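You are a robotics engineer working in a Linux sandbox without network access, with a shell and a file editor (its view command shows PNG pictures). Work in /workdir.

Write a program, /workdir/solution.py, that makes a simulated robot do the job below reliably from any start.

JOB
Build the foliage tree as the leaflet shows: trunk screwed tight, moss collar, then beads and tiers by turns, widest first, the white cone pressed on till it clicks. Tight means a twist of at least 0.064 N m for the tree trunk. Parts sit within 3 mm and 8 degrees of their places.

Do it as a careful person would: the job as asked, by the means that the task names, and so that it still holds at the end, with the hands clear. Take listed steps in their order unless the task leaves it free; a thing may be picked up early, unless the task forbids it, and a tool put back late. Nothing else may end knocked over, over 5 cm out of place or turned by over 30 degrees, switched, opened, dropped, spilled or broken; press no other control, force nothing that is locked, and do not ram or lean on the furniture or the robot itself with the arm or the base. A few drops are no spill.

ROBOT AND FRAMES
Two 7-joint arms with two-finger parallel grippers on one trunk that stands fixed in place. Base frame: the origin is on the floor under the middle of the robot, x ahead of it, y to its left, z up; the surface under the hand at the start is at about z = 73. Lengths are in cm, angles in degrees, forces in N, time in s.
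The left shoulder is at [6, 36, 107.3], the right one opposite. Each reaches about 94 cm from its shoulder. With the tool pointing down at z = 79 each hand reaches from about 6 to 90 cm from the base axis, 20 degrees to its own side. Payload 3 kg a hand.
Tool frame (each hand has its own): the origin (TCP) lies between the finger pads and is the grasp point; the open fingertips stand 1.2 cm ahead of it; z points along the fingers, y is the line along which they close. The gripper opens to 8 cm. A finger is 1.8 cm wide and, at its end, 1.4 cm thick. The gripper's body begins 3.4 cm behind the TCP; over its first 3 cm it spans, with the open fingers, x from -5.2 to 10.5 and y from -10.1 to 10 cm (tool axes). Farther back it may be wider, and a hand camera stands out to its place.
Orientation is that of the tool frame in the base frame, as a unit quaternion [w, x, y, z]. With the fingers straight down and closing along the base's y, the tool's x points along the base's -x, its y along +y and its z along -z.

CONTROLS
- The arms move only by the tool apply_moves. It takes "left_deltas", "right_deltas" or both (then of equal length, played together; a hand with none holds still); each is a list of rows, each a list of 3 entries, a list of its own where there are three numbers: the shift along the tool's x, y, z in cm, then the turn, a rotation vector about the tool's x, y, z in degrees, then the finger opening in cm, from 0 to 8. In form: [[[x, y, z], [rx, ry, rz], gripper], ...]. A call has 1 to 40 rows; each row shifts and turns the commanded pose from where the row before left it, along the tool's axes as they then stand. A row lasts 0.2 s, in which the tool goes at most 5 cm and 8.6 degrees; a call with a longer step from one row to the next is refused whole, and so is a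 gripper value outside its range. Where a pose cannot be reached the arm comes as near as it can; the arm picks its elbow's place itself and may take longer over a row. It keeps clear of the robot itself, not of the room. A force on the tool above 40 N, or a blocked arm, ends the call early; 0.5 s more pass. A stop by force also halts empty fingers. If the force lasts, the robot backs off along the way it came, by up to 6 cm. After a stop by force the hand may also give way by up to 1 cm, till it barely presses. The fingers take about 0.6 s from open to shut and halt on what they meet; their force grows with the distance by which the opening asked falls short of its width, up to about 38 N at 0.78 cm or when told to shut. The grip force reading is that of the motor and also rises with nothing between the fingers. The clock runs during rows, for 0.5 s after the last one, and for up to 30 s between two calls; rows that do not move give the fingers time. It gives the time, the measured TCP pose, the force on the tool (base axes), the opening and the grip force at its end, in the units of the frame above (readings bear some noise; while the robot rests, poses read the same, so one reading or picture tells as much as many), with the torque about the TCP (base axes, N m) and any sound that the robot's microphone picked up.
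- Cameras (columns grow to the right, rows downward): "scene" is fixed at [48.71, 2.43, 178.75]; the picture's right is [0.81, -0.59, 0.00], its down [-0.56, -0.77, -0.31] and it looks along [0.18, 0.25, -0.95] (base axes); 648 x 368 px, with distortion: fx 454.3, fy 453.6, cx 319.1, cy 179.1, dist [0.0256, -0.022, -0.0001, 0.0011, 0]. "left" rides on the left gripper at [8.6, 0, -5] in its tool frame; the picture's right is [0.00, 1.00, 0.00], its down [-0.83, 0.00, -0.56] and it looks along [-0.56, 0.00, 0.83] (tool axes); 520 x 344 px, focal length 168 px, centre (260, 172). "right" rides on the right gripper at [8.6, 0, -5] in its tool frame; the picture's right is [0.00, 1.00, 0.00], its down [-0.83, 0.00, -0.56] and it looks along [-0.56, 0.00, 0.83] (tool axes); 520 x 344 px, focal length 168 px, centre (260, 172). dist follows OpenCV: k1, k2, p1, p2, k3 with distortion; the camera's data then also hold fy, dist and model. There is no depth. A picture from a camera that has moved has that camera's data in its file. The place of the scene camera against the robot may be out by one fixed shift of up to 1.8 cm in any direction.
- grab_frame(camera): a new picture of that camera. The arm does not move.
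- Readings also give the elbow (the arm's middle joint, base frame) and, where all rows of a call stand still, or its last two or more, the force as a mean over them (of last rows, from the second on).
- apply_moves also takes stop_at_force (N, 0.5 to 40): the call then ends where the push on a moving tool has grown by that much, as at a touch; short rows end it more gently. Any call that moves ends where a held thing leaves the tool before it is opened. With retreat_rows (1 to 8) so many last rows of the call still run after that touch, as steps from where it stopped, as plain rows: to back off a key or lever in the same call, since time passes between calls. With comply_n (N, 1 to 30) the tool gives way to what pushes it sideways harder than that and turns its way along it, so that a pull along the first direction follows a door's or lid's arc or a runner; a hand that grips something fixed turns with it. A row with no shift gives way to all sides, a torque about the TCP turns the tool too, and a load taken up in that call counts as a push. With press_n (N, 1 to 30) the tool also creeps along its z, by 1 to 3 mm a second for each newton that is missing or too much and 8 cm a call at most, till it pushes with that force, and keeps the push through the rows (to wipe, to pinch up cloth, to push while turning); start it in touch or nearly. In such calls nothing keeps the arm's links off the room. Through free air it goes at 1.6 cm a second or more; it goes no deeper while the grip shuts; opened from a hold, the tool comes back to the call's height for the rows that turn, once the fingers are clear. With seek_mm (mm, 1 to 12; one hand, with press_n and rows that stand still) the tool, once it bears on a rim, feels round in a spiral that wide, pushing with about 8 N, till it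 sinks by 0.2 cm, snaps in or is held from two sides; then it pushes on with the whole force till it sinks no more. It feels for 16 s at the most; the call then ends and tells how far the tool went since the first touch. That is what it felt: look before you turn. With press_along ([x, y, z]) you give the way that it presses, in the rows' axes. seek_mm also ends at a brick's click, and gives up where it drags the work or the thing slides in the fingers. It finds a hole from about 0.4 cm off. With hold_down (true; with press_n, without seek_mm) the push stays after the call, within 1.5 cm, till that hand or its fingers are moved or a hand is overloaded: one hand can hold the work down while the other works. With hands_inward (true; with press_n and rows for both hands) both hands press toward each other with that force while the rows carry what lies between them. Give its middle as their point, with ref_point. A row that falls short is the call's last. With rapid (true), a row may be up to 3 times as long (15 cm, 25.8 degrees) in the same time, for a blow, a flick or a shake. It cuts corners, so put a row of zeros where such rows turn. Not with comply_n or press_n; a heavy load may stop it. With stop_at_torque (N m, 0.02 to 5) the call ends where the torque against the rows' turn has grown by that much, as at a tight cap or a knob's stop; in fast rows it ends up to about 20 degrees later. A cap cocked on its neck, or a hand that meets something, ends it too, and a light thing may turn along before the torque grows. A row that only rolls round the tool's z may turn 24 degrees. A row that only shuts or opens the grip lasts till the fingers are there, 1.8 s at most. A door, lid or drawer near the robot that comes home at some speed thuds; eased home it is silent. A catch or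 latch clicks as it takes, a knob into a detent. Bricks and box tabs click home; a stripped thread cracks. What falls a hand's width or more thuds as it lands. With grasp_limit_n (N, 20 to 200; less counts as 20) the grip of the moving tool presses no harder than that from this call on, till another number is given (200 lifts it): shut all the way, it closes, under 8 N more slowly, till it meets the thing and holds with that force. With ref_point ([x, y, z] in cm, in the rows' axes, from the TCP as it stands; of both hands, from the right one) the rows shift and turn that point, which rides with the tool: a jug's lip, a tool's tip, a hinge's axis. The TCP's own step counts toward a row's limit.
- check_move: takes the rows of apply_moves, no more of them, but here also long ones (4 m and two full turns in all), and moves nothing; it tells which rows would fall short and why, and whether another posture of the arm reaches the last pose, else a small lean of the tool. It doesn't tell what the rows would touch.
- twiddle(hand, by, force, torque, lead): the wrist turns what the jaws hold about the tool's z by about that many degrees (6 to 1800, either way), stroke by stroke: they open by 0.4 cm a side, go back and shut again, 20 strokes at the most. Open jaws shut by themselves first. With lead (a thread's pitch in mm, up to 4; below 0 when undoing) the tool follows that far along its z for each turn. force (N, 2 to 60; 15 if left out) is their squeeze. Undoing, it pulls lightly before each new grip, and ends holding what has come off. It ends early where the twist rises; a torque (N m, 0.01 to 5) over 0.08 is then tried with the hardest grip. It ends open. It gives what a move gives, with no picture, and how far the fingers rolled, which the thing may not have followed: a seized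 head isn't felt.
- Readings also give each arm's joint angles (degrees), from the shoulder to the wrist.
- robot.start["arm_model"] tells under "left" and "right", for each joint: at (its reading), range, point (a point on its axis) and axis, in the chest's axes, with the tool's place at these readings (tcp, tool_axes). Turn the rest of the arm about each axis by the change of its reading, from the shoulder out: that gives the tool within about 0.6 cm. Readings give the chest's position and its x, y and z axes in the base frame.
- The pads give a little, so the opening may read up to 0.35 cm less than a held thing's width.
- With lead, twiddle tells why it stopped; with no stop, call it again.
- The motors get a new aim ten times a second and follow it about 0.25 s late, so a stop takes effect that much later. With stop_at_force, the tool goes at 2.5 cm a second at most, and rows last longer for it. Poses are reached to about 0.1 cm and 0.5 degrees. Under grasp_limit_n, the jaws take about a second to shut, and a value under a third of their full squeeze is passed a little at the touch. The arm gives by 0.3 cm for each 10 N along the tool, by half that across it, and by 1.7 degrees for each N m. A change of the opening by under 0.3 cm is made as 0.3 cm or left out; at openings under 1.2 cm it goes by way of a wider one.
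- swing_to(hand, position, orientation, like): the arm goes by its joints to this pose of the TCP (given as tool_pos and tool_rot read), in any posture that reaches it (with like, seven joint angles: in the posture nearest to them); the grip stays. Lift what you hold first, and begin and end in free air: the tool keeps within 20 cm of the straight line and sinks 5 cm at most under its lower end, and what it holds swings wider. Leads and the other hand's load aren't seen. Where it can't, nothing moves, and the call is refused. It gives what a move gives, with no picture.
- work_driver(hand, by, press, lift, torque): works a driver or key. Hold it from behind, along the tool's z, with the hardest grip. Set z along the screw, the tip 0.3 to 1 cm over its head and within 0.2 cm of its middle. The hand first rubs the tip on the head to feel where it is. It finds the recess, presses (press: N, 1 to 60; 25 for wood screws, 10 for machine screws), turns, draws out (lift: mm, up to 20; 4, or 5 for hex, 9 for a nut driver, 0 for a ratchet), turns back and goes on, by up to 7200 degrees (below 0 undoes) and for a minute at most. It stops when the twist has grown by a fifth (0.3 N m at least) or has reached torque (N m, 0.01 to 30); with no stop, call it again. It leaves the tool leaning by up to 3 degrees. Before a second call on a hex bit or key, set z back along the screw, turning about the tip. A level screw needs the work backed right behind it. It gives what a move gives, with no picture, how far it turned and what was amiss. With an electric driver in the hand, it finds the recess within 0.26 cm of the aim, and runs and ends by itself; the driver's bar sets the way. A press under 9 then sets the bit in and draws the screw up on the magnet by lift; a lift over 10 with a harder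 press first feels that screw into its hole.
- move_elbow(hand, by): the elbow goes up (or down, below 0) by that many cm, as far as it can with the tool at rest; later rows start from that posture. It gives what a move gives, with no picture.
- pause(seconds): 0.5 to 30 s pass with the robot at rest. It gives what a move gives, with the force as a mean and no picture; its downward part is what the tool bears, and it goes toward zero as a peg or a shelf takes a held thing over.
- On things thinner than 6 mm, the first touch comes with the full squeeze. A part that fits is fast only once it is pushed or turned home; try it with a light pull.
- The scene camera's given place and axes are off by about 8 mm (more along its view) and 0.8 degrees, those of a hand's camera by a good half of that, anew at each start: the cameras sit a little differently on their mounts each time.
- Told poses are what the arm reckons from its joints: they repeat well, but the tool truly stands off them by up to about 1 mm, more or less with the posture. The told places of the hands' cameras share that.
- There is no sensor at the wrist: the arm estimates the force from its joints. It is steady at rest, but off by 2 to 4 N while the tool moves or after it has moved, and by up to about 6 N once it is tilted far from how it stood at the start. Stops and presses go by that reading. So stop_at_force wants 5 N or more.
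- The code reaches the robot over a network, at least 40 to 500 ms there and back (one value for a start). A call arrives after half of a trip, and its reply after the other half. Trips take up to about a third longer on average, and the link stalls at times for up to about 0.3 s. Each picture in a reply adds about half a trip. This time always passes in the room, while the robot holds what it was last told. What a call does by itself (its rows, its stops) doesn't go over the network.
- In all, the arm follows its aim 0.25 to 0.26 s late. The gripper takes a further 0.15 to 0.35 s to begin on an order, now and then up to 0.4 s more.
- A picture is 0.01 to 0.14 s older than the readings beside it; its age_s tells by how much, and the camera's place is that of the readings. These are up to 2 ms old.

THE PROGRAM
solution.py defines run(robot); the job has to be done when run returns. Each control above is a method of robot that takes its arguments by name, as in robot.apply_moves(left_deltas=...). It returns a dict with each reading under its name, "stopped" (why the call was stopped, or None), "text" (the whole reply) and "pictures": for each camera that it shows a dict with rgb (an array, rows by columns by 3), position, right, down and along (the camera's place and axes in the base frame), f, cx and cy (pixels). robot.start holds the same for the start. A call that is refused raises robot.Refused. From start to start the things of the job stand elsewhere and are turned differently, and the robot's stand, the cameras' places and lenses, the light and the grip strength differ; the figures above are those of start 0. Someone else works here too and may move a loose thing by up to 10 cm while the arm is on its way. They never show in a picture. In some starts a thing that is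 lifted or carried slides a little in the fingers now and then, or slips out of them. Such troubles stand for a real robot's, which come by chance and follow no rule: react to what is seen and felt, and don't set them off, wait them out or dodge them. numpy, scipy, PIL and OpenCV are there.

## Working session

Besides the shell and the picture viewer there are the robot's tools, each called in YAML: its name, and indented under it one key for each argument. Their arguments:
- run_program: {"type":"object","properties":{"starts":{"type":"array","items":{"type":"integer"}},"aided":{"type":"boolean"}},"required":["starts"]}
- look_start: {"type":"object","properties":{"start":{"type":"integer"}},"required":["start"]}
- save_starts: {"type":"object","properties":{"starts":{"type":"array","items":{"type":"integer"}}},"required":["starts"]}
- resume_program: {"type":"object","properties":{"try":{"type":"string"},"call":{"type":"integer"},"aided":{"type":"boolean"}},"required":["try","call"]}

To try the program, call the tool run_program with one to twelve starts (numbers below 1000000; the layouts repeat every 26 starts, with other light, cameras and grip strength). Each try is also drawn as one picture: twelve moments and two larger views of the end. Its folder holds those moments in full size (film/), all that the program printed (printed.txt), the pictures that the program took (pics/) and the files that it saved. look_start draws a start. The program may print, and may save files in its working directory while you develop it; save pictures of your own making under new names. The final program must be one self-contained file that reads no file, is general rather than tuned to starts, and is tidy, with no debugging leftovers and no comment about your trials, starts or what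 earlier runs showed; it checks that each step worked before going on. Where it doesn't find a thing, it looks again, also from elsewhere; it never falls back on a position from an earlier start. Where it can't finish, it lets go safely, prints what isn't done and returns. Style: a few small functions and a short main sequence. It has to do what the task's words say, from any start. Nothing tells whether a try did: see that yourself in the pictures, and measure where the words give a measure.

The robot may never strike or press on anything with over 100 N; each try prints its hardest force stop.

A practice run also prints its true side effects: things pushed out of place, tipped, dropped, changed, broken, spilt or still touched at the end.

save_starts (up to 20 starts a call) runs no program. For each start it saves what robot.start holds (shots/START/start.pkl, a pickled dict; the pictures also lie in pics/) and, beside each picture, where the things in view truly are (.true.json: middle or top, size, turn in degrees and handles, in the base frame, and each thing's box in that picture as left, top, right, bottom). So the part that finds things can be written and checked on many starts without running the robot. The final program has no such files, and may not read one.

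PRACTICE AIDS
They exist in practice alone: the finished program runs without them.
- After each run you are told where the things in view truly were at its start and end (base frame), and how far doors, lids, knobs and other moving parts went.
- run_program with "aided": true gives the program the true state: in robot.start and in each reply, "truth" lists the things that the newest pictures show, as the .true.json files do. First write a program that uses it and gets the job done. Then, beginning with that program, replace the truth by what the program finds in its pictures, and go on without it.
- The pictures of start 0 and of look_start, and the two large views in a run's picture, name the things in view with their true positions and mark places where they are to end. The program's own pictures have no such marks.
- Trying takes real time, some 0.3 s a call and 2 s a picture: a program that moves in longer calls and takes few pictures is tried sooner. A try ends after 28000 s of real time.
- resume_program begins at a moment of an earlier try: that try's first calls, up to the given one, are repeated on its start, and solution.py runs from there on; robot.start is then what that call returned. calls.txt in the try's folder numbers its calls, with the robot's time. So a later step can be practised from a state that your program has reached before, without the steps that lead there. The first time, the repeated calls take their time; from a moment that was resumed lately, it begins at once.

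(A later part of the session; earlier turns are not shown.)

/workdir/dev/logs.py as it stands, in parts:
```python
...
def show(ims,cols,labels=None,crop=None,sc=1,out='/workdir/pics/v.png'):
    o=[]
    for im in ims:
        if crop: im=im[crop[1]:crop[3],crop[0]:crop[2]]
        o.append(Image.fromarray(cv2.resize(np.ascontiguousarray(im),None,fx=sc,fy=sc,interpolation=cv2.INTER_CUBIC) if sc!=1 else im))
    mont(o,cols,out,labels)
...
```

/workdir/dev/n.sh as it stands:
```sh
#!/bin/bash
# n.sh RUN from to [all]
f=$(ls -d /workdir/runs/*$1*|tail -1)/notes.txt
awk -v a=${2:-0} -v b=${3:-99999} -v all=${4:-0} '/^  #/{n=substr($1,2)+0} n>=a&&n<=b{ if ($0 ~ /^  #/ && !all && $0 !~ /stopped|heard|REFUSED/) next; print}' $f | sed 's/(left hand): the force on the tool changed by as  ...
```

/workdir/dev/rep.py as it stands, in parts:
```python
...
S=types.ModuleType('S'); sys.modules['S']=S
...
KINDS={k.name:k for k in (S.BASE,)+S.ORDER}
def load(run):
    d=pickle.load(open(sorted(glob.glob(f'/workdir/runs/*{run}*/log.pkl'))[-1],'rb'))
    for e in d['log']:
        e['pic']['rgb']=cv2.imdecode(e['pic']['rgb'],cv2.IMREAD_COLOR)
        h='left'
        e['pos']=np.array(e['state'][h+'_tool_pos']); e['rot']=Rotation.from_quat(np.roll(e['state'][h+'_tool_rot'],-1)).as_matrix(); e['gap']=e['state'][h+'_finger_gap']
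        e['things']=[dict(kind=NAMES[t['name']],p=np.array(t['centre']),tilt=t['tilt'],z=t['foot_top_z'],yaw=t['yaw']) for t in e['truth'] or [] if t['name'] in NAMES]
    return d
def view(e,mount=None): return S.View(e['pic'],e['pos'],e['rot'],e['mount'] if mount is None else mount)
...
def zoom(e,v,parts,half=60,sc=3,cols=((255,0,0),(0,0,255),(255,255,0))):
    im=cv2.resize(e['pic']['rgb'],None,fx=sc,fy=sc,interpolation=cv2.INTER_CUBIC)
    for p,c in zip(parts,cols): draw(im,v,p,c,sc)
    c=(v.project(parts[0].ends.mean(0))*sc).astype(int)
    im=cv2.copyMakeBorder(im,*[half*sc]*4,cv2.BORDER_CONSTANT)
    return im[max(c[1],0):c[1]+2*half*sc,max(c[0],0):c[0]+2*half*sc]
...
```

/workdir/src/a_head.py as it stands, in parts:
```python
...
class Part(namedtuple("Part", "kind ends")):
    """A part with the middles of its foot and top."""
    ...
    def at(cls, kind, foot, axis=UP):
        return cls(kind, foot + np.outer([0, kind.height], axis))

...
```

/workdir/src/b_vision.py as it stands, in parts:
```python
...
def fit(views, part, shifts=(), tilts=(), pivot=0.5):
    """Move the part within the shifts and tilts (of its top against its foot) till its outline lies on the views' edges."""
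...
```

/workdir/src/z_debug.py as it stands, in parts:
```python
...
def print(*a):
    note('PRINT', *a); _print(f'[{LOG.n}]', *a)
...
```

```bash
cd /workdir; W=190 dev/n.sh 015_start104 160 250 | grep -v "examine bead" | head -40; W=190 dev/n.sh 015_start104 195 212 1 | grep -v pause; echo; W=190 dev/n.sh 015_start105 775 882 | grep -v "SURVEY"
```

```text
  #162 360s apply stand_trunk/lower [67.6, 27.66, 92.04] gap 1.55 F [0.3, -0.2, 1.1] stopped in row 4 touchh
  #165 365s apply stand_trunk/lower [67.59, 27.69, 92.04] gap 1.55 F [1.7, -0.2, 0.5] stopped in row 5 touchh
  #168 368s apply stand_trunk/lower [67.37, 27.52, 92.04] gap 1.55 F [1.0, 0.4, 0.0] stopped in row 4 touchh
  #171 372s apply stand_trunk/lower [67.54, 27.42, 92.06] gap 1.55 F [0.7, -0.6, 1.0] stopped in row 5 touchh
  #176 379s apply stand_trunk/lower [67.65, 27.29, 92.04] gap 1.55 F [0.3, 0.6, 1.0] stopped in row 6 touchh
  #181 386s apply stand_trunk/lower [68.0, 27.55, 90.63] gap 1.55 F [1.7, 0.4, 0.9] stopped in row 10 touch
LOWERED trunk [67.92 27.57 78.1 ] goal [67.54 27.51 77.92]
FIT survey/find_trunk trunk pic33 score 0.67 foot [68.83 27.8  78.52] moved [-0.18 -0.32  0.  ] axis [0. 0. 1.] err [-0.07 -0.  ] top 0.52 tilt 0
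SURVEY done=0 pic33 base(67.8,27.6):0.80 trunk(69.0,28.1):0.45 widest ti(82.5,57.4):0.52 wide tier(83.5,-2.9):0.64 middle ti(81.5,11.6):0.49 narrow ti(79.3,42.4):0.51 narrowest(69.3,49.9):0.
FIT screw_trunk/sight_tree trunk pic35 score 0.69 foot [68.84 27.79 78.12] moved [1.3  0.27 0.  ] axis [0. 0. 1.] err [-0.06 -0.01] top 0.12 tilt 0
  #210 604s twidd screw_trunk [68.42, 27.4, 90.84] gap 0.0 F [0.9, 0.1, 0.9] q [-2, 25, 10, 110, -7, 44, -40] fingers rolled: 540.0 | strokes: 4 | stopped: the grip shut on nothing
PRINT Setback: the trunk does not get tight
FIT survey/find_trunk trunk pic38 score 0.33 foot [76.16 18.71 74.12] moved [ 1.4  -1.66  0.  ] axis [0. 0. 1.] err [-0.24 -1.09] top 13.62 tilt 90
FIT survey/find_trunk trunk pic38 score 0.61 foot [75.7  25.28 78.03] moved [-0.56 -2.68  1.91] axis [ 0.03 -0.97 -0.23] err [-0.5  -0.97] top 2.33 tilt 90
FIT survey/find_trunk trunk pic38 score 0.59 foot [76.37 13.37 74.01] moved [ 0.11  0.61 -2.11] axis [-0.01  0.99  0.16] err [-0.1   0.24] top 0.43 tilt 90
SURVEY done=0 pic38 base(67.8,27.6):0.86 trunk(74.8,20.4):0.21 trunk(76.3,20.4):0.72 widest ti(82.3,57.4):0.53 wide tier(83.5,-2.9):0.63 middle ti(82.0,11.4):0.49 narrow ti(79.5,42.4):0.51 n
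CHOOSE bead [79.65 33.25 74.12] -> [65.01 -2.64 74.12] room 3.2 z [ 0.14  0.1  -0.98] q [   7.   32.   -5.   81.   -4.   59. -139.]
FIT relocate/take bead pic39 score 0.61 foot [79.67 33.25 74.12] moved [0.02 0.   0.  ] axis [0. 0. 1.] err [-0.03 -0.05] top 0.02 tilt 0
  #235 668s apply relocate/set_down [64.99, -2.9, 75.57] gap 2.48 F [1.2, -0.7, 1.3] stopped in row 19 touch
FIT survey/find_trunk trunk pic42 score 0.32 foot [65.55  4.94 74.12] moved [-0.21  0.32  0.  ] axis [0. 0. 1.] err [-10.85 -14.86] top 13.62 tilt 90
FIT survey/find_trunk trunk pic42 score 0.62 foot [76.09 26.14 76.44] moved [-0.17 -1.82  0.32] axis [-0.01 -1.   -0.07] err [-0.36 -0.42] top 0.74 tilt 90
FIT survey/find_trunk trunk pic42 score 0.60 foot [76.13 13.45 74.96] moved [-0.13  0.68 -1.16] axis [0.   1.   0.09] err [-0.25  0.35] top 0.47 tilt 90
SURVEY done=0 pic42 base(67.8,27.6):0.87 trunk(65.8,4.6):0.26 trunk(76.3,20.4):0.72 widest ti(82.3,57.4):0.51 wide tier(83.5,-2.9):0.64 middle ti(81.5,11.6):0.47 narrow ti(79.3,42.4):0.51 na
CHOOSE trunk [76.09 26.14 76.44] -> [68.84 27.79 77.92] None
PRINT Setback: the trunk is out of the hand's reach
  #195 410s apply screw_trunk/sight_tree [67.6, 27.45, 97.36] gap 7.99 F [1.4, -0.1, -0.2] q [9, 13, -1, 121, -4, 31, -168] 
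  #196 413s apply nk/sight_tree/look_twice [67.58, 31.46, 97.32] gap 7.99 F [0.3, -1.3, -1.0] q [5, 12, -1, 122, -2, 30, -174] 
  #199 418s apply nk/sight_tree/look_twice [67.61, 23.41, 97.34] gap 7.99 F [1.7, 0.0, -0.1] q [11, 14, 1, 120, -7, 31, -163] 
FIT screw_trunk/sight_tree trunk pic35 score 0.69 foot [68.84 27.79 78.12] moved [1.3  0.27 0.  ] axis [0. 0. 1.] err [-0.06 -0.01] top 0.12 tilt 0
  #202 421s apply screw_trunk [67.6, 23.43, 103.14] gap 7.99 F [2.6, 0.1, -0.3] q [10, 9, 2, 117, -6, 39, -164] 
  #203 423s swing screw_trunk [68.8, 27.84, 103.13] gap 7.99 F [1.0, 0.5, -0.5] q [6, 16, 1, 102, 0, 61, -172] 
  #204 427s apply screw_trunk [68.85, 27.8, 95.11] gap 7.99 F [0.5, 1.2, 1.5] q [6, 22, 2, 106, -1, 52, -172] 
  #206 431s apply screw_trunk [68.86, 27.76, 91.06] gap 7.99 F [-0.1, -0.1, 0.6] q [6, 26, 2, 108, -1, 46, -172] 
  #208 494s twidd screw_trunk [68.9, 27.89, 91.05] gap 2.54 F [0.2, 0.1, -0.5] q [-20, 29, 30, 108, -19, 48, -182] fingers rolled: 920.0 | strokes: 6
  #209 553s twidd screw_trunk [68.77, 27.86, 91.11] gap 2.54 F [1.3, -0.1, 0.3] q [-28, 32, 39, 108, -26, 49, -208] fingers rolled: 930.0 | strokes: 6
  #210 604s twidd screw_trunk [68.42, 27.4, 90.84] gap 0.0 F [0.9, 0.1, 0.9] q [-2, 25, 10, 110, -7, 44, -40] fingers rolled: 540.0 | strokes: 4 | stopped: the grip shut on nothing
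  #211 606s apply screw_trunk/release [68.42, 27.4, 90.84] gap 7.99 F [1.0, 0.1, 0.9] q [-2, 25, 10, 110, -7, 44, -40] 
  #212 607s apply screw_trunk/release [68.41, 27.44, 96.85] gap 7.99 F [0.7, -1.1, -0.2] q [-2, 20, 11, 108, -5, 51, -41] 
PRINT Setback: the trunk does not get tight

FIT mount_part/check_hold white cone pic138 score 0.59 foot [68.05 27.57 96.41] moved [ 0.43 -0.    0.97] axis [0.   0.01 1.  ] err [ 0.25 -0.02] top 0.61 tilt 0
  #781 1455s apply mount_part/lower [67.3, 27.43, 94.87] gap 2.0 F [0.0, -1.6, 0.0] stopped in row 4 touchh
  #784 1459s apply mount_part/lower [67.51, 27.45, 94.55] gap 2.0 F [3.2, -1.0, -1.0] stopped in row 6 touchh
  #789 1464s apply mount_part/lower [67.44, 27.51, 94.58] gap 2.0 F [2.6, -2.4, -0.3] stopped in row 5 touchh
  #792 1468s apply mount_part/lower [67.16, 27.61, 94.89] gap 2.0 F [-0.1, -1.7, 1.0] stopped in row 4 touchh
  #795 1471s apply mount_part/lower [67.1, 27.47, 94.89] gap 2.0 F [0.1, -1.5, 0.9] stopped in row 5 touchh
  #798 1475s apply mount_part/lower [67.17, 27.32, 94.88] gap 2.0 F [0.8, -1.5, 0.7] stopped in row 5 touchh
  #801 1478s apply mount_part/lower [67.36, 27.31, 94.89] gap 2.0 F [-0.8, -2.3, 1.4] stopped in row 5 touchh
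  #804 1483s apply mount_part/lower [67.59, 27.42, 94.01] gap 2.0 F [0.3, -1.4, 1.5] stopped in row 10 touch
  #807 1487s apply mount_part/lower [67.53, 27.64, 94.06] gap 2.0 F [2.2, -3.8, 2.0] stopped in row 5 touchh
  #810 1490s apply mount_part/lower [67.36, 27.74, 94.09] gap 2.0 F [0.9, -2.3, 0.8] stopped in row 5 touchh
  #815 1496s apply mount_part/lower [67.15, 27.66, 94.13] gap 1.97 F [4.1, -2.5, 1.4] stopped in row 5 touchh
  #818 1500s apply mount_part/lower [67.02, 27.59, 94.12] gap 1.97 F [2.8, -2.3, 1.3] stopped in row 6 touchh
  #823 1505s apply mount_part/lower [66.99, 27.34, 94.15] gap 1.97 F [2.9, -1.1, -1.0] stopped in row 6 touchh
  #828 1511s apply mount_part/lower [67.15, 27.17, 94.13] gap 1.97 F [1.6, 0.8, 0.4] stopped in row 6 touchh
  #831 1514s apply mount_part/lower [67.36, 27.11, 94.1] gap 1.97 F [1.3, 1.8, 1.6] stopped in row 5 touchh
  #834 1518s apply mount_part/lower [67.46, 27.31, 94.05] gap 1.97 F [0.9, 1.0, 0.8] stopped in row 5 touchh
PRINT Setback: the white cone does not go on
  #838 1535s apply recover/set_down [64.88, -3.88, 75.71] gap 1.97 F [-0.7, -1.3, 0.1] stopped in row 19 touch
FIT examine white cone pic141 score 0.65 foot [64.83 -4.04 74.1 ] moved [-0.12 -0.75 -0.05] axis [0. 0. 1.] err [-0.17 -0.14] top -0.00 tilt 0
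CHOOSE white cone [64.83 -4.04 74.15] -> [67.67 27.44 91.95] room 5.4 z [ 0.28  0.2  -0.94] q [ 35.  28.   5.  87. -25.  62. -94.]
FIT take white cone pic142 score 0.55 foot [64.83 -3.99 74.15] moved [-0.    0.05  0.  ] axis [0. 0. 1.] err [-0.17 -0.09] top 0.05 tilt 0
FIT mount_part/check_hold white cone pic143 score 0.52 foot [67.6  27.45 95.83] moved [-0.1   0.02  0.43] axis [-0. -0.  1.] err [ 0.   -0.05] top 0.13 tilt 0
  #868 1585s apply mount_part/lower [67.82, 27.42, 94.14] gap 1.97 F [-1.0, -1.4, 0.4] stopped in row 10 touch
LOWERED white cone [67.69 27.45 92.51] goal [67.67 27.44 91.95]
  #869 1588s apply mount_part [67.8, 27.42, 94.03] gap 1.97 F [-1.7, -1.4, 3.0] q [9, 33, -1, 88, -1, 79, -3] heard: snap | stopped in row 15 touch
FIT mount_part/sight_tree trunk pic145 score 0.49 foot [67.07 27.11 78.15] moved [-0.6  -0.33  0.  ] axis [0. 0. 1.] err [-0.63 -0.09] top -0.05 tilt 1
FIT mount_part white cone pic145 score 0.42 foot [67.67 27.44 91.3 ] moved [ 0.    0.   -0.86] axis [0. 0. 1.] err [-0.03  0.44] top -1.10 tilt 2
PRINT The tree is built.
CPU 34.097038746
```

```bash
cd /workdir; ls -l --time-style=full-iso solution.py runs/01[0345]*/notes.txt runs/01[0345]*/film.png runs/01[0345]*/calls.txt | awk '{print $7,$9}' | cut -c1-8,19-; for r in runs/01[05]*; do echo $r $(tail -1 $r/calls.txt) $(grep -c grab_frame $r/calls.txt); done; du -sh runs; ls runs/015_start101 runs/015_start101/pics | head -20
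```

```text
00:00:00 runs/010_start101/calls.txt
00:00:00 runs/010_start101/film.png
00:00:00 runs/010_start102/calls.txt
00:00:00 runs/010_start102/film.png
00:00:00 runs/010_start103/calls.txt
00:00:00 runs/010_start103/film.png
00:00:00 runs/013_start101/calls.txt
00:00:00 runs/013_start101/film.png
10:27:56 runs/013_start101/notes.txt
00:00:00 runs/013_start104/calls.txt
00:00:00 runs/013_start104/film.png
10:31:44 runs/013_start104/notes.txt
00:00:00 runs/014_start101/calls.txt
00:00:00 runs/014_start101/film.png
10:51:39 runs/014_start101/notes.txt
00:00:00 runs/014_start104/calls.txt
00:00:00 runs/014_start104/film.png
10:52:59 runs/014_start104/notes.txt
00:00:00 runs/015_start101/calls.txt
00:00:00 runs/015_start101/film.png
12:12:21 runs/015_start101/notes.txt
00:00:00 runs/015_start104/calls.txt
00:00:00 runs/015_start104/film.png
11:09:19 runs/015_start104/notes.txt
00:00:00 runs/015_start105/calls.txt
00:00:00 runs/015_start105/film.png
11:31:25 runs/015_start105/notes.txt
00:00:00 runs/015_start106/calls.txt
00:00:00 runs/015_start106/film.png
11:33:25 runs/015_start106/notes.txt
10:55:46 solution.py
runs/010_start101 376 612.6 s apply_moves 88
runs/010_start102 378 559.8 s apply_moves 91
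runs/010_start103 358 530.4 s apply_moves 87
runs/015_start101 1398 2656.3 s apply_moves 186
runs/015_start104 295 766.2 s apply_moves 55
runs/015_start105 882 1611.8 s apply_moves 146
runs/015_start106 930 1713.4 s apply_moves 155
1.1G	runs
runs/015_start101:
calls.txt
film
film.png
log.pkl
notes.txt
pics
printed.txt
solution.py

runs/015_start101/pics:
000_left.json
000_left.png
000_right.json
000_right.png
000_scene.json
000_scene.png
005_left.json
005_left.png
008_left.json
```

```bash
cd /workdir; W=190 dev/n.sh 015_start104 140 162 | grep -v "examine bead" ; echo; cat runs/015*/notes.txt | grep "FIT.*check_hold" | sed 's/FIT mount_part.check_hold //; s/foot \[[^]]*\]//; s/axis \[[^]]*\]//' | sort | cut -c1-120
```

```text
  #145 338s apply stand_trunk [68.44, 24.19, 90.61] gap 1.55 F [1.1, 0.4, 0.5] stopped in row 22 touch
FIT stand_trunk/check_hold trunk pic30 score 0.63 foot [67.41 23.95 80.33] moved [-0.95 -0.19  0.  ] axis [0.07 0.02 1.  ] err [-0.42 -0.12] top 0.13 tilt 0
FIT stand_trunk base pic30 score 0.49 foot [67.54 27.51 74.12] moved [-0.22  0.4   0.  ] axis [0. 0. 1.] err [-0.16  0.01] top -1.38 tilt 0
  #154 350s apply stand_trunk/lower [67.62, 27.54, 92.05] gap 1.55 F [-0.6, -0.8, 1.6] stopped in row 5 touchh
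  #157 354s apply stand_trunk/lower [67.79, 27.55, 92.05] gap 1.55 F [0.5, 0.3, 0.7] stopped in row 4 touchh
  #162 360s apply stand_trunk/lower [67.6, 27.66, 92.04] gap 1.55 F [0.3, -0.2, 1.1] stopped in row 4 touchh

FIT stand_trunk/check_hold trunk pic30 score 0.63  moved [-0.95 -0.19  0.  ]  err [-0.42 -0.12] top 0.13 tilt 0
FIT stand_trunk/check_hold trunk pic30 score 0.73  moved [-0.11  0.03  0.  ]  err [-0.08 -0.02] top 0.05 tilt 0
FIT stand_trunk/check_hold trunk pic34 score 0.70  moved [-0.04  0.04  0.  ]  err [-0.11 -0.04] top 0.08 tilt 0
FIT stand_trunk/check_hold trunk pic49 score 0.68  moved [-0.04  0.03  0.  ]  err [-0.01 -0.03] top 0.15 tilt 0
bead pic101 score 0.73  moved [-0.08  0.02  0.36]  err [ 0.13 -0.02] top -0.13 tilt 3
bead pic102 score 0.85  moved [-0.05  0.01  0.46]  err [ 0.03 -0.05] top 0.03 tilt 0
bead pic106 score 0.81  moved [-0.01  0.01  0.53]  err [-0.08 -0.03] top 0.10 tilt 0
bead pic118 score 0.88  moved [ 0.04 -0.03  0.58]  err [ 0.03 -0.05] top 0.09 tilt 0
bead pic121 score 0.81  moved [ 0.13 -0.06  0.39]  err [ 0.05 -0.  ] top -0.13 tilt 2
bead pic122 score 0.86  moved [-0.01  0.    0.55]  err [-0.08  0.  ] top 0.09 tilt 2
bead pic137 score 0.81  moved [-0.21  0.    0.19]  err [-0.22  0.01] top -0.16 tilt 0
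bead pic50 score 0.78  moved [ 0.04 -0.    0.07]  err [0.07 0.01] top -0.06 tilt 1
bead pic54 score 0.81  moved [ 0.07 -0.01  0.41]  err [ 0.02 -0.1 ] top -0.06 tilt 0
bead pic69 score 0.77  moved [ 0.19 -0.04  0.35]  err [0.16 0.02] top -0.22 tilt 1
bead pic70 score 0.82  moved [-0.04  0.02  0.52]  err [-0.04 -0.09] top 0.01 tilt 1
bead pic70 score 0.84  moved [-0.13  0.03  0.57]  err [ 0.06 -0.01] top 0.11 tilt 1
bead pic85 score 0.77  moved [ 0.08 -0.02  0.3 ]  err [0.11 0.01] top -0.21 tilt 0
bead pic86 score 0.81  moved [-0.1   0.02  0.36]  err [ 0.14 -0.1 ] top -0.06 tilt 2
bead pic90 score 0.79  moved [-0.05  0.05  0.46]  err [-0.02 -0.11] top 0.06 tilt 0
middle tier pic109 score 0.67  moved [-0.39  0.   -0.09]  err [-0.41  0.07] top -0.44 tilt 0
middle tier pic94 score 0.69  moved [-0.24 -0.    0.06]  err [-0.21 -0.07] top -0.43 tilt 1
middle tier pic98 score 0.62  moved [-0.31 -0.    0.09]  err [-0.5  -0.08] top -0.32 tilt 0
moss collar pic42 score 0.80  moved [ 0.05 -0.06  0.39]  err [ 0.07 -0.12] top -0.03 tilt 0
moss collar pic46 score 0.79  moved [ 0.04 -0.04  0.42]  err [-0.05 -0.04] top -0.07 tilt 1
moss collar pic61 score 0.81  moved [ 0.05 -0.04  0.28]  err [ 0.03 -0.07] top -0.19 tilt 0
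narrow tier pic110 score 0.71  moved [-0.03  0.    0.39]  err [ 0.05 -0.08] top 0.00 tilt 0
narrow tier pic114 score 0.73  moved [-0.01 -0.   -0.2 ]  err [ 0.01 -0.08] top -0.31 tilt 1
narrow tier pic129 score 0.73  moved [-0.25 -0.    0.59]  err [-0.19 -0.01] top 0.25 tilt 0
narrowest tier pic126 score 0.70  moved [ 0.35 -0.07 -0.01]  err [ 0.36 -0.12] top -0.48 tilt 1
narrowest tier pic130 score 0.70  moved [ 0.25 -0.05  0.11]  err [ 0.17 -0.06] top -0.35 tilt 1
narrowest tier pic145 score 0.69  moved [ 0.12 -0.03  0.18]  err [-0.  0.] top -0.18 tilt 0
white cone pic138 score 0.59  moved [ 0.43 -0.    0.97]  err [ 0.25 -0.02] top 0.61 tilt 0
white cone pic142 score 0.51  moved [-0.4   0.09  0.93]  err [-0.25  0.08] top 0.48 tilt 1
white cone pic143 score 0.52  moved [-0.1   0.02  0.43]  err [ 0.   -0.05] top 0.13 tilt 0
white cone pic147 score 0.54  moved [ 0.32 -0.07 -0.06]  err [ 0.44 -0.13] top -0.38 tilt 0
white cone pic152 score 0.53  moved [-0.15  0.03  0.63]  err [-0.13  0.02] top 0.24 tilt 1
white cone pic153 score 0.54  moved [-0.2   0.    0.92]  err [-0.28 -0.01] top 0.58 tilt 0
white cone pic158 score 0.55  moved [-0.5  0.   1. ]  err [-0.41 -0.02] top 0.67 tilt 0
white cone pic163 score 0.55  moved [-0.44  0.    0.98]  err [-0.35  0.03] top 0.55 tilt 0
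white cone pic168 score 0.54  moved [-0.45  0.    1.02]  err [-0.38  0.02] top 0.61 tilt 0
white cone pic173 score 0.52  moved [ 0.09 -0.29  1.06]  err [ 0.07 -0.13] top 0.71 tilt 0
white cone pic178 score 0.51  moved [ 0.06 -0.18  0.99]  err [ 0.02 -0.11] top 0.60 tilt 0
white cone pic183 score 0.50  moved [-0.07 -0.    0.58]  err [-0.09  0.05] top 0.19 tilt 0
wide tier pic78 score 0.61  moved [-0.11 -0.12  0.  ]  err [-0.12 -0.16] top -0.47 tilt 0
wide tier pic82 score 0.65  moved [-0.11 -0.13 -0.1 ]  err [-0.26 -0.25] top -0.46 tilt 0
wide tier pic93 score 0.68  moved [-0.07 -0.08 -0.1 ]  err [-0.17 -0.19] top -0.47 tilt 0
widest tier pic62 score 0.61  moved [-0.43 -0.   -0.04]  err [-0.6  -0.07] top -0.45 tilt 0
widest tier pic62 score 0.70  moved [ 0.19 -0.04  0.1 ]  err [ 0.23 -0.08] top -0.44 tilt 1
widest tier pic77 score 0.68  moved [-0.61  0.   -0.46]  err [-0.54  0.03] top -0.70 tilt 1
```

```bash
cd /workdir; cat runs/015*/notes.txt | grep "FIT.*take " | sed 's/FIT [a-z_/]*take //; s/foot \[[^]]*\]//; s/axis \[[^]]*\]//' | sort | grep -v "^bead" | cut -c1-110; W=190 dev/n.sh 015_start105 420 433 1 | grep -v pause;  W=190 dev/n.sh 015_start106 280 293 1 | grep -v pause; W=190 dev/n.sh 015_start106 670 681 1 | grep -v pause
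```

```text
middle tier pic108 score 0.72  moved [-0.09 -0.26  0.  ]  err [-0.03 -0.06] top 0.05 tilt 0
middle tier pic93 score 0.79  moved [-0.1  -0.02  0.  ]  err [-0.03  0.03] top 0.03 tilt 0
middle tier pic97 score 0.76  moved [ 0.08 -0.12  0.  ]  err [-0.12  0.02] top 0.05 tilt 0
moss collar pic27 score 0.88  moved [-0.01 -0.06  0.  ]  err [ 0.01 -0.01] top 0.05 tilt 0
moss collar pic41 score 0.95  moved [-0.   -0.06  0.  ]  err [ 0.02 -0.04] top 0.03 tilt 0
moss collar pic45 score 0.94  moved [-0.01 -0.01  0.  ]  err [-0.1  -0.08] top 0.05 tilt 0
moss collar pic60 score 0.91  moved [ 0.07 -0.14  0.  ]  err [-0.01  0.01] top 0.05 tilt 0
narrow tier pic109 score 0.88  moved [ 0.01 -0.01  0.  ]  err [-0.04  0.02] top 0.03 tilt 0
narrow tier pic113 score 0.78  moved [ 0.05 -0.    0.  ]  err [-0.07 -0.01] top 0.05 tilt 0
narrow tier pic128 score 0.78  moved [ 0.04 -0.01  0.  ]  err [-0.07  0.07] top 0.05 tilt 0
narrowest tier pic125 score 0.76  moved [ 0.05 -0.01  0.  ]  err [ 0.02 -0.02] top 0.03 tilt 0
narrowest tier pic129 score 0.78  moved [0.02 0.1  0.  ]  err [-0.03 -0.01] top 0.05 tilt 0
narrowest tier pic144 score 0.75  moved [0.07 0.04 0.  ]  err [0.01 0.05] top 0.05 tilt 0
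trunk pic29 score 0.61  moved [-0.07  0.17  0.  ]  err [-0.08 -0.02] top 0.12 tilt 0
trunk pic29 score 0.66  moved [0.02 0.17 0.  ]  err [-0.05 -0.04] top 0.13 tilt 0
trunk pic33 score 0.62  moved [-0.02  0.13  0.  ]  err [-0.16 -0.05] top 0.15 tilt 0
trunk pic48 score 0.64  moved [-0.07  0.15  0.  ]  err [-0.07  0.01] top 0.15 tilt 0
white cone pic133 score 0.46  moved [0.41 0.48 0.  ]  err [-13.99 -53.06] top -1.92 tilt 0
white cone pic137 score 0.49  moved [0.42 0.46 0.  ]  err [-14.02 -53.22] top -2.02 tilt 0
white cone pic137 score 0.58  moved [0.06 0.44 0.  ]  err [-0.12  0.03] top 0.05 tilt 0
white cone pic141 score 0.58  moved [ 0.1  -0.47  0.  ]  err [ 0.03 -0.16] top 0.03 tilt 0
white cone pic142 score 0.55  moved [-0.    0.05  0.  ]  err [-0.17 -0.09] top 0.05 tilt 0
white cone pic146 score 0.58  moved [-0.02 -0.48  0.  ]  err [ 0.01 -0.09] top 0.03 tilt 0
white cone pic151 score 0.58  moved [ 0.   -0.78  0.  ]  err [ 0.03 -0.13] top 0.03 tilt 0
white cone pic152 score 0.58  moved [-0.02 -0.02  0.  ]  err [-0.02  0.08] top 0.05 tilt 0
white cone pic157 score 0.57  moved [-0.02  0.07  0.  ]  err [-0.02  0.12] top 0.05 tilt 0
white cone pic162 score 0.60  moved [-0.08  0.06  0.  ]  err [-0.03  0.13] top 0.05 tilt 0
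white cone pic167 score 0.60  moved [-0.08  0.04  0.  ]  err [-0.01  0.09] top 0.05 tilt 0
white cone pic172 score 0.58  moved [-0.02  0.06  0.  ]  err [0.   0.14] top 0.05 tilt 0
white cone pic177 score 0.58  moved [-0.06  0.01  0.  ]  err [0.01 0.11] top 0.05 tilt 0
white cone pic182 score 0.58  moved [-0.06 -0.05  0.  ]  err [-0.08  0.01] top 0.05 tilt 0
white cone pic24 score 0.55  moved [ 0.01 -0.06  0.  ]  err [-0.1  -0.02] top 0.02 tilt 0
white cone pic24 score 0.59  moved [-0.06 -0.03  0.  ]  err [-0.06 -0.04] top 0.03 tilt 0
white cone pic28 score 0.60  moved [-0.05 -0.03  0.  ]  err [-0.17 -0.08] top 0.05 tilt 0
white cone pic43 score 0.56  moved [-0.1  -0.12  0.  ]  err [-0.06 -0.03] top 0.05 tilt 0
wide tier pic77 score 0.79  moved [-0.41  0.39  0.  ]  err [-0.47  0.17] top -0.96 tilt 0
wide tier pic77 score 0.80  moved [0.17 0.01 0.  ]  err [-0.07  0.  ] top 0.03 tilt 0
wide tier pic81 score 0.71  moved [-0.05  0.13  0.  ]  err [-0.09  0.07] top 0.05 tilt 0
wide tier pic92 score 0.68  moved [ 0.06 -0.07  0.  ]  err [-0.05  0.09] top 0.05 tilt 0
widest tier pic57 score 0.59  moved [ 0.15 -0.14  0.  ]  err [ 6.05 -3.04] top 0.03 tilt 0
widest tier pic61 score 0.70  moved [0.16 0.17 0.  ]  err [-0.08 -0.09] top 0.05 tilt 0
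widest tier pic61 score 0.75  moved [-0.04 -0.11  0.  ]  err [-0.01 -0.  ] top 0.03 tilt 0
widest tier pic76 score 0.71  moved [0.11 0.01 0.  ]  err [-0.    0.07] top 0.05 tilt 0
  #421 856s swing survey/look_down/hover [62.4, 50.64, 103.13] gap 7.97 F [-0.9, -1.7, 1.0] q [-1, 0, -14, 137, 4, 14, -186] 
  #424 860s swing survey/look_down/hover [62.01, 5.08, 103.12] gap 7.97 F [0.4, -2.1, 0.4] q [18, 9, 12, 121, -36, 28, -121] 
SURVEY done=5 pic76 widest ti(67.5,27.2):0.57 wide tier(83.2,-3.0):0.66 middle ti(81.5,11.7):0.46 narrow ti(79.5,42.5):0.54 narrowest(69.5,50.0):0.67 bead(72.2,3.0):0.64 bead(65.5,58.7):0.60
FIT examine wide tier pic76 score 0.66 foot [83.64 -3.72 73.44] moved [ 0.44 -0.68 -1.01] axis [0. 0. 1.] err [-0.06 -0.22] top -0.96 tilt 0
CHOOSE wide tier [83.64 -3.72 73.44] -> [67.69 27.43 88.65] room 2.2 z [ 0.46 -0.2  -0.87] q [  28.   53.   -1.   54.   -1.   43. -176.]
  #427 864s swing take [83.65, -3.76, 103.06] gap 7.97 F [-0.4, -0.5, 0.7] q [27, 53, 1, 54, -4, 44, -175] 
  #428 874s apply take [83.68, -3.78, 80.31] gap 7.97 F [1.5, -2.0, 0.2] q [26, 74, 3, 49, -7, 26, -173] 
FIT take wide tier pic77 score 0.79 foot [83.23 -3.33 73.44] moved [-0.41  0.39  0.  ] axis [0. 0. 1.] err [-0.47  0.17] top -0.96 tilt 0
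  #431 878s apply take [83.23, -3.38, 76.91] gap 4.56 F [1.5, -2.0, 0.7] q [27, 78, 0, 48, -3, 25, -174] 
  #433 880s apply take [83.28, -3.39, 76.61] gap 4.56 F [-0.4, -1.8, 0.8] stopped in row 4 touchh
PRINT Setback: the fingers landed on something by the wide tier
  #280 620s swing survey/look_down/hover [61.82, 51.12, 103.14] gap 8.0 F [1.9, -0.7, -0.1] q [0, -1, -15, 138, 5, 14, -188] 
  #283 623s swing survey/look_down/hover [61.77, 5.97, 103.08] gap 8.0 F [2.8, 0.4, 0.8] q [16, 8, 13, 122, -36, 27, -122] 
SURVEY done=3 pic56 base(67.7,27.6):0.72 widest ti(82.5,57.4):0.53 wide tier(83.2,-2.6):0.68 middle ti(81.5,11.9):0.46 narrow ti(79.5,42.4):0.54 narrowest(69.5,49.9):0.65 bead(64.7,5.6):0.73
FIT examine widest tier pic56 score 0.74 foot [82.5  57.9  74.65] moved [ 0.    0.52 -0.38] axis [0. 0. 1.] err [-0.2 -0.1] top -0.35 tilt 0
CHOOSE widest tier [82.5  57.9  75.03] -> [67.7  27.44 88.63] room 5.5 z [ 0.31  0.14 -0.94] q [ -14.   37.   -2.   76.   -2.   47. -170.]
  #286 627s swing take [82.55, 57.86, 103.09] gap 8.0 F [2.9, 0.9, 0.5] q [-15, 38, -1, 76, -3, 47, -170] 
  #287 637s apply take [82.43, 57.98, 81.81] gap 8.0 F [2.2, -0.1, 0.6] q [-15, 55, -2, 78, -4, 27, -168] 
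FIT take widest tier pic57 score 0.59 foot [82.65 57.76 75.03] moved [ 0.15 -0.14  0.  ] axis [0. 0. 1.] err [ 6.05 -3.04] top 0.03 tilt 0
  #290 641s apply take [82.59, 57.74, 78.5] gap 4.6 F [2.3, 1.4, 1.8] q [-15, 59, -1, 76, -5, 25, -167] 
  #292 643s apply take [82.53, 57.74, 77.23] gap 4.6 F [1.7, 1.2, 1.3] q [-15, 61, -1, 75, -5, 24, -167] 
  #293 644s apply take [82.54, 57.74, 77.24] gap 0.0 F [1.8, 1.3, 1.3] q [-15, 61, -1, 75, -5, 24, -167] 
PRINT Setback: the fingers missed the widest tier
  #672 1304s swing survey/look_down/hover [61.75, 6.19, 103.14] gap 7.96 F [2.3, -0.7, 0.7] q [17, 8, 12, 123, -36, 27, -122] 
SURVEY done=12 pic132 widest ti(68.0,27.9):0.63 white con(53.5,10.1):0.51
FIT examine white cone pic132 score 0.58 foot [53.5  10.56 72.18] moved [-0.    0.42 -1.96] axis [0. 0. 1.] err [-14.4  -53.54] top -1.92 tilt 0
CHOOSE white cone [53.5  10.56 72.18] -> [67.62 27.5  91.93] room 3.6 z [ 0.12  0.13 -0.98] q [ 16.   0.  14. 125. -12.  53. -94.]
  #675 1307s swing take [53.54, 10.62, 103.1] gap 7.96 F [3.1, 1.0, -0.5] q [18, 0, 13, 125, -12, 53, -94] 
  #676 1318s apply take [53.4, 10.62, 78.24] gap 7.96 F [2.1, 0.6, 0.5] q [22, 29, 6, 128, -32, 24, -76] 
FIT take white cone pic133 score 0.46 foot [53.91 11.04 72.18] moved [0.41 0.48 0.  ] axis [0. 0. 1.] err [-13.99 -53.06] top -1.92 tilt 0
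  #679 1321s apply take [53.86, 11.06, 74.88] gap 3.72 F [2.1, -0.2, 0.5] q [23, 34, 4, 126, -34, 21, -74] 
  #681 1324s apply take [53.89, 11.07, 74.38] gap 3.72 F [1.4, 0.4, 0.9] stopped in row 4 touchh
PRINT Setback: the fingers landed on something by the white cone
```

```bash
cd /workdir; python - <<'E'
import sys,time; sys.path.insert(0,'/workdir/dev')
from rep import *
ims=[];lab=[]
for r in ('015_start105','015_start106'):
    d=load(r); L=d['log']
    for f in [f for f in d['fits'] if 'mount_part/check_hold' in f['tag'] and ('tier' in f['kind'] or 'cone' in f['kind'])][:6]:
        e=L[f['pic']]; v=view(e); k=KINDS[f['kind']]; p=S.Part(k,f['ends'])
        t=min([t for t in e['things'] if t['kind']==k.name],key=lambda t:np.linalg.norm(t['p']-p.foot))
        q=S.Part.at(k,np.r_[t['p'][:2],t['z'][1]-k.height])
        ims.append(zoom(e,v,[q],half=48,sc=5)); lab.append(k.name+' lean %.0f'%np.degrees(np.arccos(-e['rot'][2,2])))
show(ims,4,lab,sc=1)
E
```

```text
(no output)
```

View /workdir/pics/v.png

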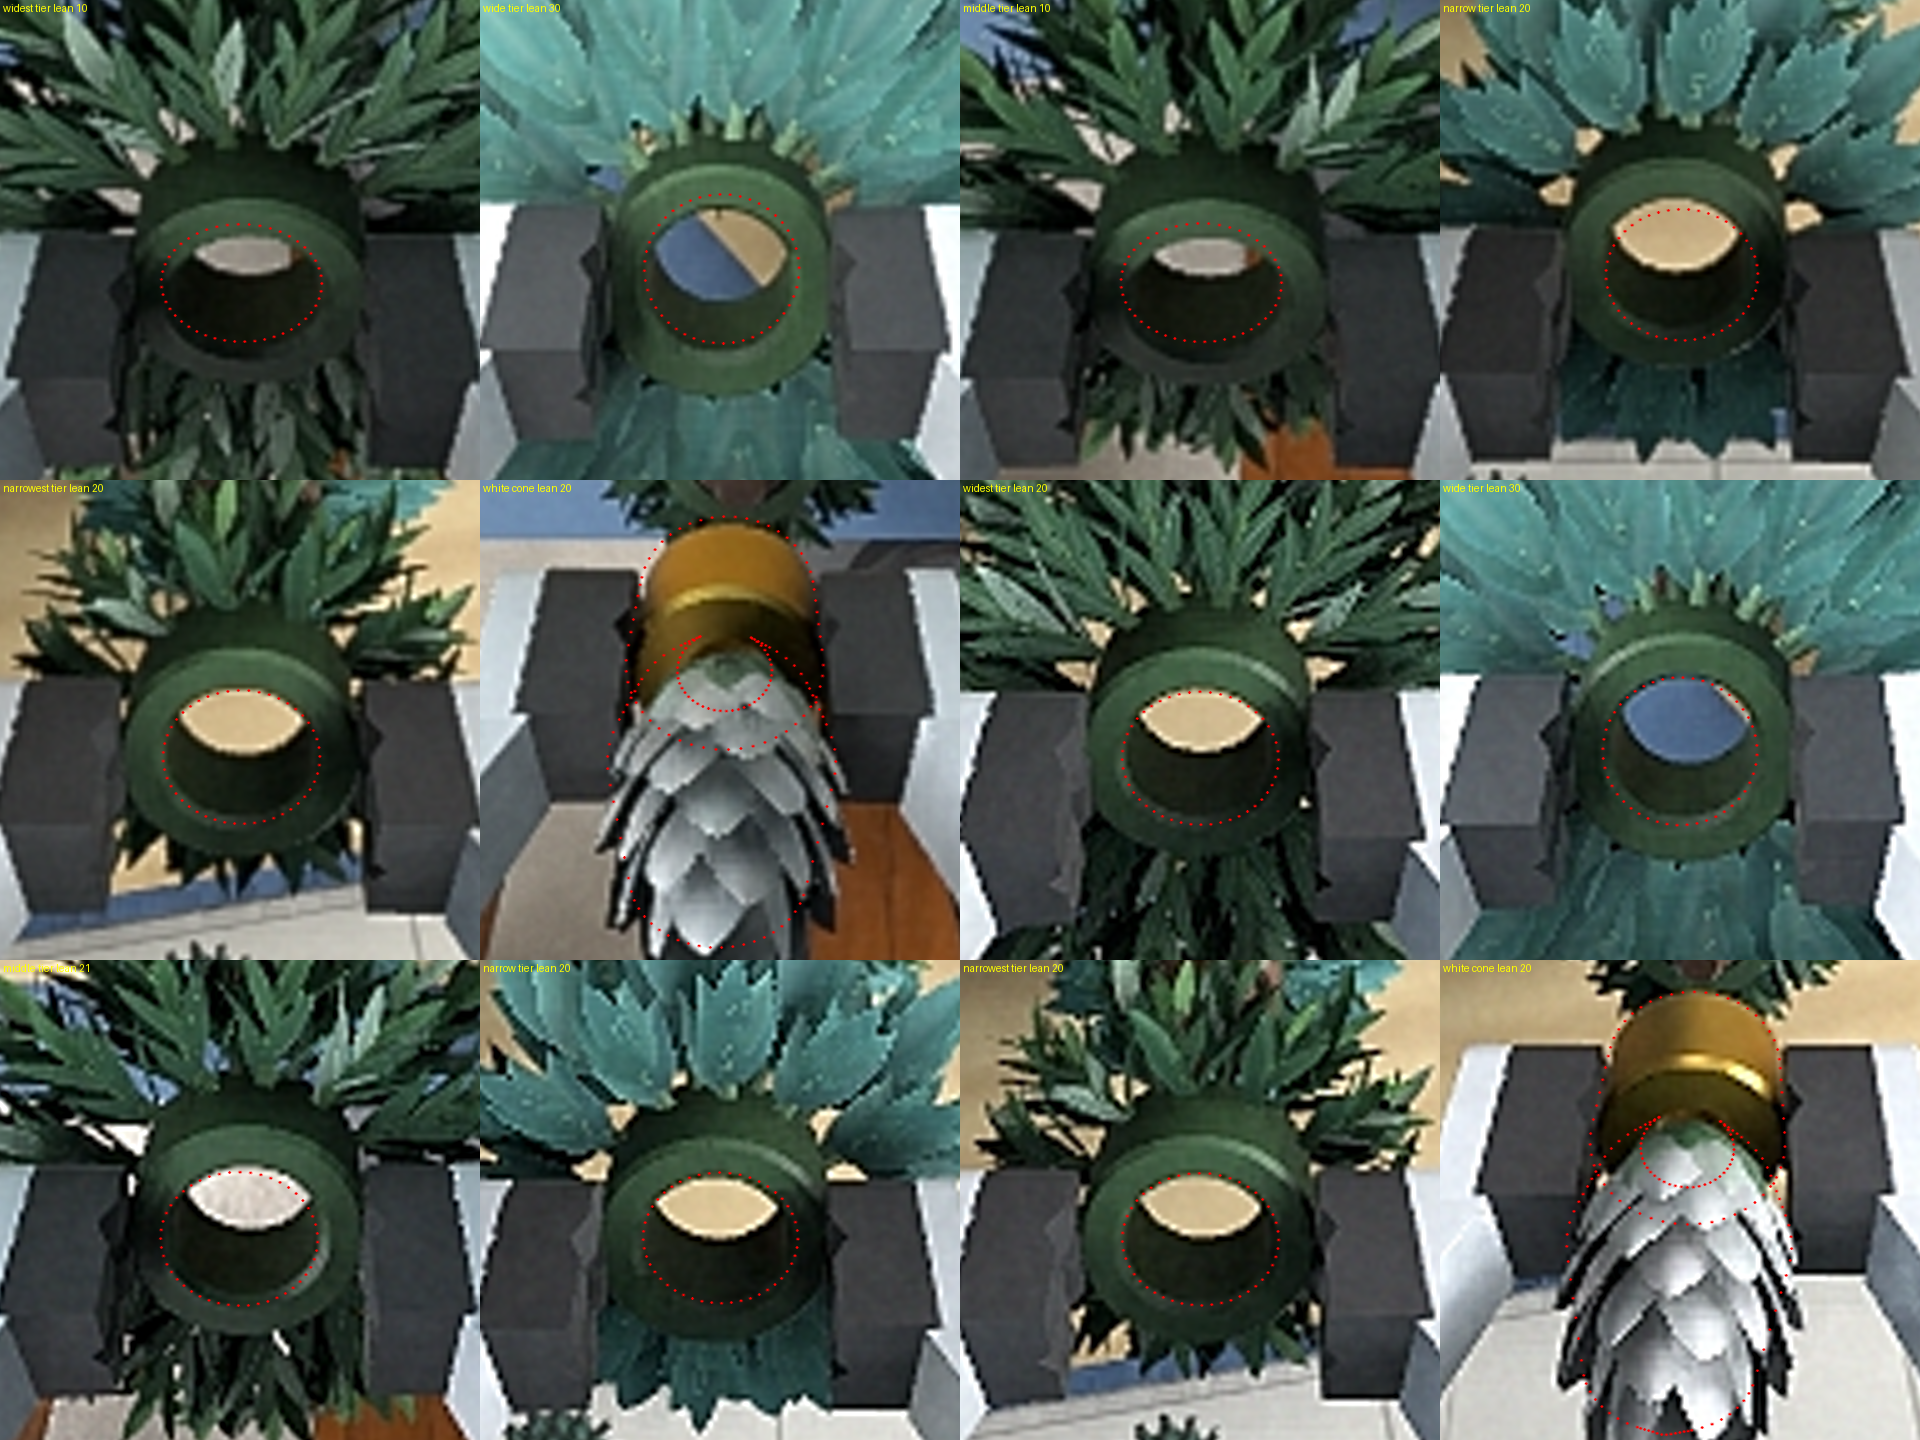

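```bash
cd /workdir; cat > dev/samples.py <<'E'
import sys; sys.path.insert(0,'/workdir/dev')
from rep import *
def samples(runs):
    out=[]
    for r in runs:
        d=load(r); L=d['log']
        for f in d['fits']:
            e=L[f['pic']]; k=KINDS[f['kind']]
            if not any(x in f['tag'] for x in ('check_hold','take')) or k is S.TRUNK: continue
            c=[t for t in e['things'] if t['kind']==k.name]
            if not c: continue
            t=min(c,key=lambda t:np.linalg.norm(t['p']-f['start'][0]))
            true=np.r_[t['p'][:2],t['z'][1]-k.height-k.radius*np.radians(t['tilt'])*0.5]
            if np.linalg.norm(true-f['start'][0])>2: continue
            hold='check_hold' in f['tag']
            v=view(e); v.tone=v.tone.astype(np.float32)
            out.append(dict(run=r,pic=f['pic'],kind=k,hold=hold,v=v,true=true,start=f['start']+(0.4*S.UP if hold else 0),tilt=t['tilt']))
    return out
E
cat > dev/t4.py <<'E'
from samples import *
D=samples(['015_start101','015_start105','015_start106'])
def ev(name,sel,mk):
    for hold in (False,True):
        E=[]
        for s in D:
            if not sel(s['kind']) or s['hold']!=hold: continue
            k=mk(s['kind']); v=s['v']; side=np.cross(S.UP,v.rot[:,1]); 
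            old=S.TIERS; S.TIERS=old+((k,) if CREASE else ())
            p=S.Part.at(k,s['true']+[0.1,0.1,0])
            q,sc=S.fit([v],p,[0.9*S.UP,0.6*side,0.3*v.rot[:,1]] if hold else 0.8*S.LEVEL); S.TIERS=old
            e=q.foot-s['true']; E.append([e@side,e@v.rot[:,1],e[2],sc])
        E=np.array(E); print(f'{name:40s}', 'hold' if hold else 'take',len(E),'mean',E.mean(0),'sd',E.std(0),'max',np.abs(E[:,:3]).max(0))
T=lambda k:'tier' in k.name
CREASE=True
for r,l in ((.9,1.33),(.86,1.3),(.83,1.27)):
    ev(f'hole {r} {l}',T,lambda k:k._replace(profile=((1.4,l),(r,l),(r,.4))))
for R,r,l in ((1.42,.86,1.3),(1.5,.86,1.27),(1.36,.9,1.38)):
    ev(f'both {R} {r} {l}',T,lambda k:k._replace(profile=((R,l-.01),(R,l),(r,l),(r,.4))))
for R,r,l in ((1.45,.86,1.3),):
    ev(f'both+bottom {R} {r} {l}',T,lambda k:k._replace(profile=((R,l-.01),(R,l),(r,l),(r,.1),(r+.1,0))))
    ev(f'hole+bottom {R} {r} {l}',T,lambda k:k._replace(profile=((R,l),(r,l),(r,.1),(r+.1,0))))
CREASE=False
C=lambda k:'cone' in k.name
ev('cone',C,lambda k:k)
for R,h in ((1.0,1.3),(1.05,1.3),(.97,1.2)):
    ev(f'cap {R} {h}',C,lambda k:k._replace(profile=((0,0),(R-.1,0),(R,.1),(R,h))))
CREASE=True
for R,h in ((1.0,1.3),(1.0,1.15)):
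    ev(f'cap crease {R} {h}',C,lambda k:k._replace(profile=((0,0),(R,0.03),(R,h),(0,h))))
CREASE=False
ev('bead',lambda k:k is S.BEAD,lambda k:k)
ev('collar',lambda k:k is S.COLLAR,lambda k:k)
E
cd dev; python t4.py
```

```text
hole 0.9 1.33                            take 16 mean [-0.07  0.01  0.    0.76] sd [0.06 0.04 0.   0.05] max [0.15 0.07 0.  ]
hole 0.9 1.33                            hold 15 mean [-0.25 -0.   -0.33  0.68] sd [0.2  0.05 0.19 0.04] max [0.6  0.08 0.62]
hole 0.86 1.3                            take 16 mean [-0.08  0.    0.    0.8 ] sd [0.06 0.04 0.   0.04] max [0.18 0.06 0.  ]
hole 0.86 1.3                            hold 15 mean [0.04 0.01 0.06 0.68] sd [0.19 0.05 0.19 0.04] max [0.35 0.09 0.47]
hole 0.83 1.27                           take 16 mean [-0.09  0.01  0.    0.82] sd [0.05 0.04 0.   0.04] max [0.18 0.08 0.  ]
hole 0.83 1.27                           hold 15 mean [0.24 0.02 0.28 0.68] sd [0.24 0.06 0.44 0.04] max [0.6  0.1  1.19]
both 1.42 0.86 1.3                       take 16 mean [-0.07 -0.    0.    0.62] sd [0.05 0.04 0.   0.04] max [0.15 0.09 0.  ]
both 1.42 0.86 1.3                       hold 15 mean [-0.03  0.   -0.12  0.55] sd [0.16 0.06 0.41 0.04] max [0.4  0.11 1.01]
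both 1.5 0.86 1.27                       take 16 mean [-0.16 -0.    0.    0.58] sd [0.15 0.04 0.   0.04] max [0.73 0.06 0.  ]
both 1.5 0.86 1.27                       hold 15 mean [-0.28 -0.   -0.4   0.53] sd [0.18 0.05 0.41 0.03] max [0.55 0.12 1.19]
both 1.36 0.9 1.38                       take 16 mean [-0.02 -0.    0.    0.6 ] sd [0.05 0.05 0.   0.05] max [0.1 0.1 0. ]
both 1.36 0.9 1.38                       hold 15 mean [-0.    0.01 -0.1   0.55] sd [0.31 0.06 0.4  0.05] max [0.65 0.1  0.74]
both+bottom 1.45 0.86 1.3                take 16 mean [-0.1   0.    0.    0.63] sd [0.04 0.04 0.   0.03] max [0.16 0.07 0.  ]
both+bottom 1.45 0.86 1.3                hold 15 mean [-0.1   0.   -0.07  0.55] sd [0.17 0.05 0.33 0.04] max [0.37 0.1  0.94]
hole+bottom 1.45 0.86 1.3                take 16 mean [-0.11  0.01  0.    0.79] sd [0.05 0.04 0.   0.04] max [0.21 0.08 0.  ]
hole+bottom 1.45 0.86 1.3                hold 15 mean [ 0.24 -0.01  0.43  0.64] sd [0.18 0.06 0.23 0.05] max [0.53 0.12 0.85]
cone                                     take 15 mean [-0.14  0.01  0.    0.58] sd [0.04 0.03 0.   0.01] max [0.22 0.08 0.  ]
cone                                     hold 12 mean [0.27 0.04 0.58 0.55] sd [0.11 0.04 0.12 0.03] max [0.45 0.1  0.85]
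cap 1.0 1.3                              take 15 mean [-0.18 -0.    0.    0.74] sd [0.26 0.04 0.   0.05] max [0.76 0.08 0.  ]
cap 1.0 1.3                              hold 12 mean [ 0.12 -0.02 -0.32  0.8 ] sd [0.14 0.08 0.46 0.09] max [0.31 0.23 1.18]
cap 1.05 1.3                             take 15 mean [-0.25  0.01  0.    0.74] sd [0.25 0.05 0.   0.04] max [0.78 0.09 0.  ]
cap 1.05 1.3                             hold 12 mean [-0.16 -0.02 -0.66  0.8 ] sd [0.21 0.08 0.28 0.09] max [0.58 0.21 1.24]
cap 0.97 1.2                             take 15 mean [-0.14 -0.    0.    0.74] sd [0.26 0.04 0.   0.05] max [0.71 0.09 0.  ]
cap 0.97 1.2                             hold 12 mean [ 0.27 -0.01 -0.09  0.81] sd [0.12 0.08 0.51 0.09] max [0.4  0.24 1.16]
cap crease 1.0 1.3                       take 15 mean [-0.36  0.01  0.    0.59] sd [0.39 0.05 0.   0.05] max [1.13 0.14 0.  ]
cap crease 1.0 1.3                       hold 12 mean [ 0.13 -0.04 -0.42  0.62] sd [0.18 0.1  0.63 0.05] max [0.5  0.34 1.24]
cap crease 1.0 1.15                      take 15 mean [-0.33 -0.01  0.    0.59] sd [0.37 0.03 0.   0.04] max [1.06 0.07 0.  ]
cap crease 1.0 1.15                      hold 12 mean [ 0.18 -0.02 -0.67  0.61] sd [0.15 0.1  0.57 0.04] max [0.5  0.31 1.25]
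bead                                     take 24 mean [-0.06  0.    0.    0.69] sd [0.06 0.06 0.   0.05] max [0.17 0.12 0.  ]
bead                                     hold 15 mean [-0.06 -0.01 -0.02  0.81] sd [0.07 0.06 0.11 0.04] max [0.2  0.1  0.21]
collar                                   take 4 mean [-0.06 -0.01  0.    0.92] sd [0.05 0.03 0.   0.02] max [0.13 0.06 0.  ]
collar                                   hold 3 mean [-0.06 -0.02 -0.08  0.8 ] sd [0.05 0.01 0.08 0.01] max [0.11 0.04 0.19]
```

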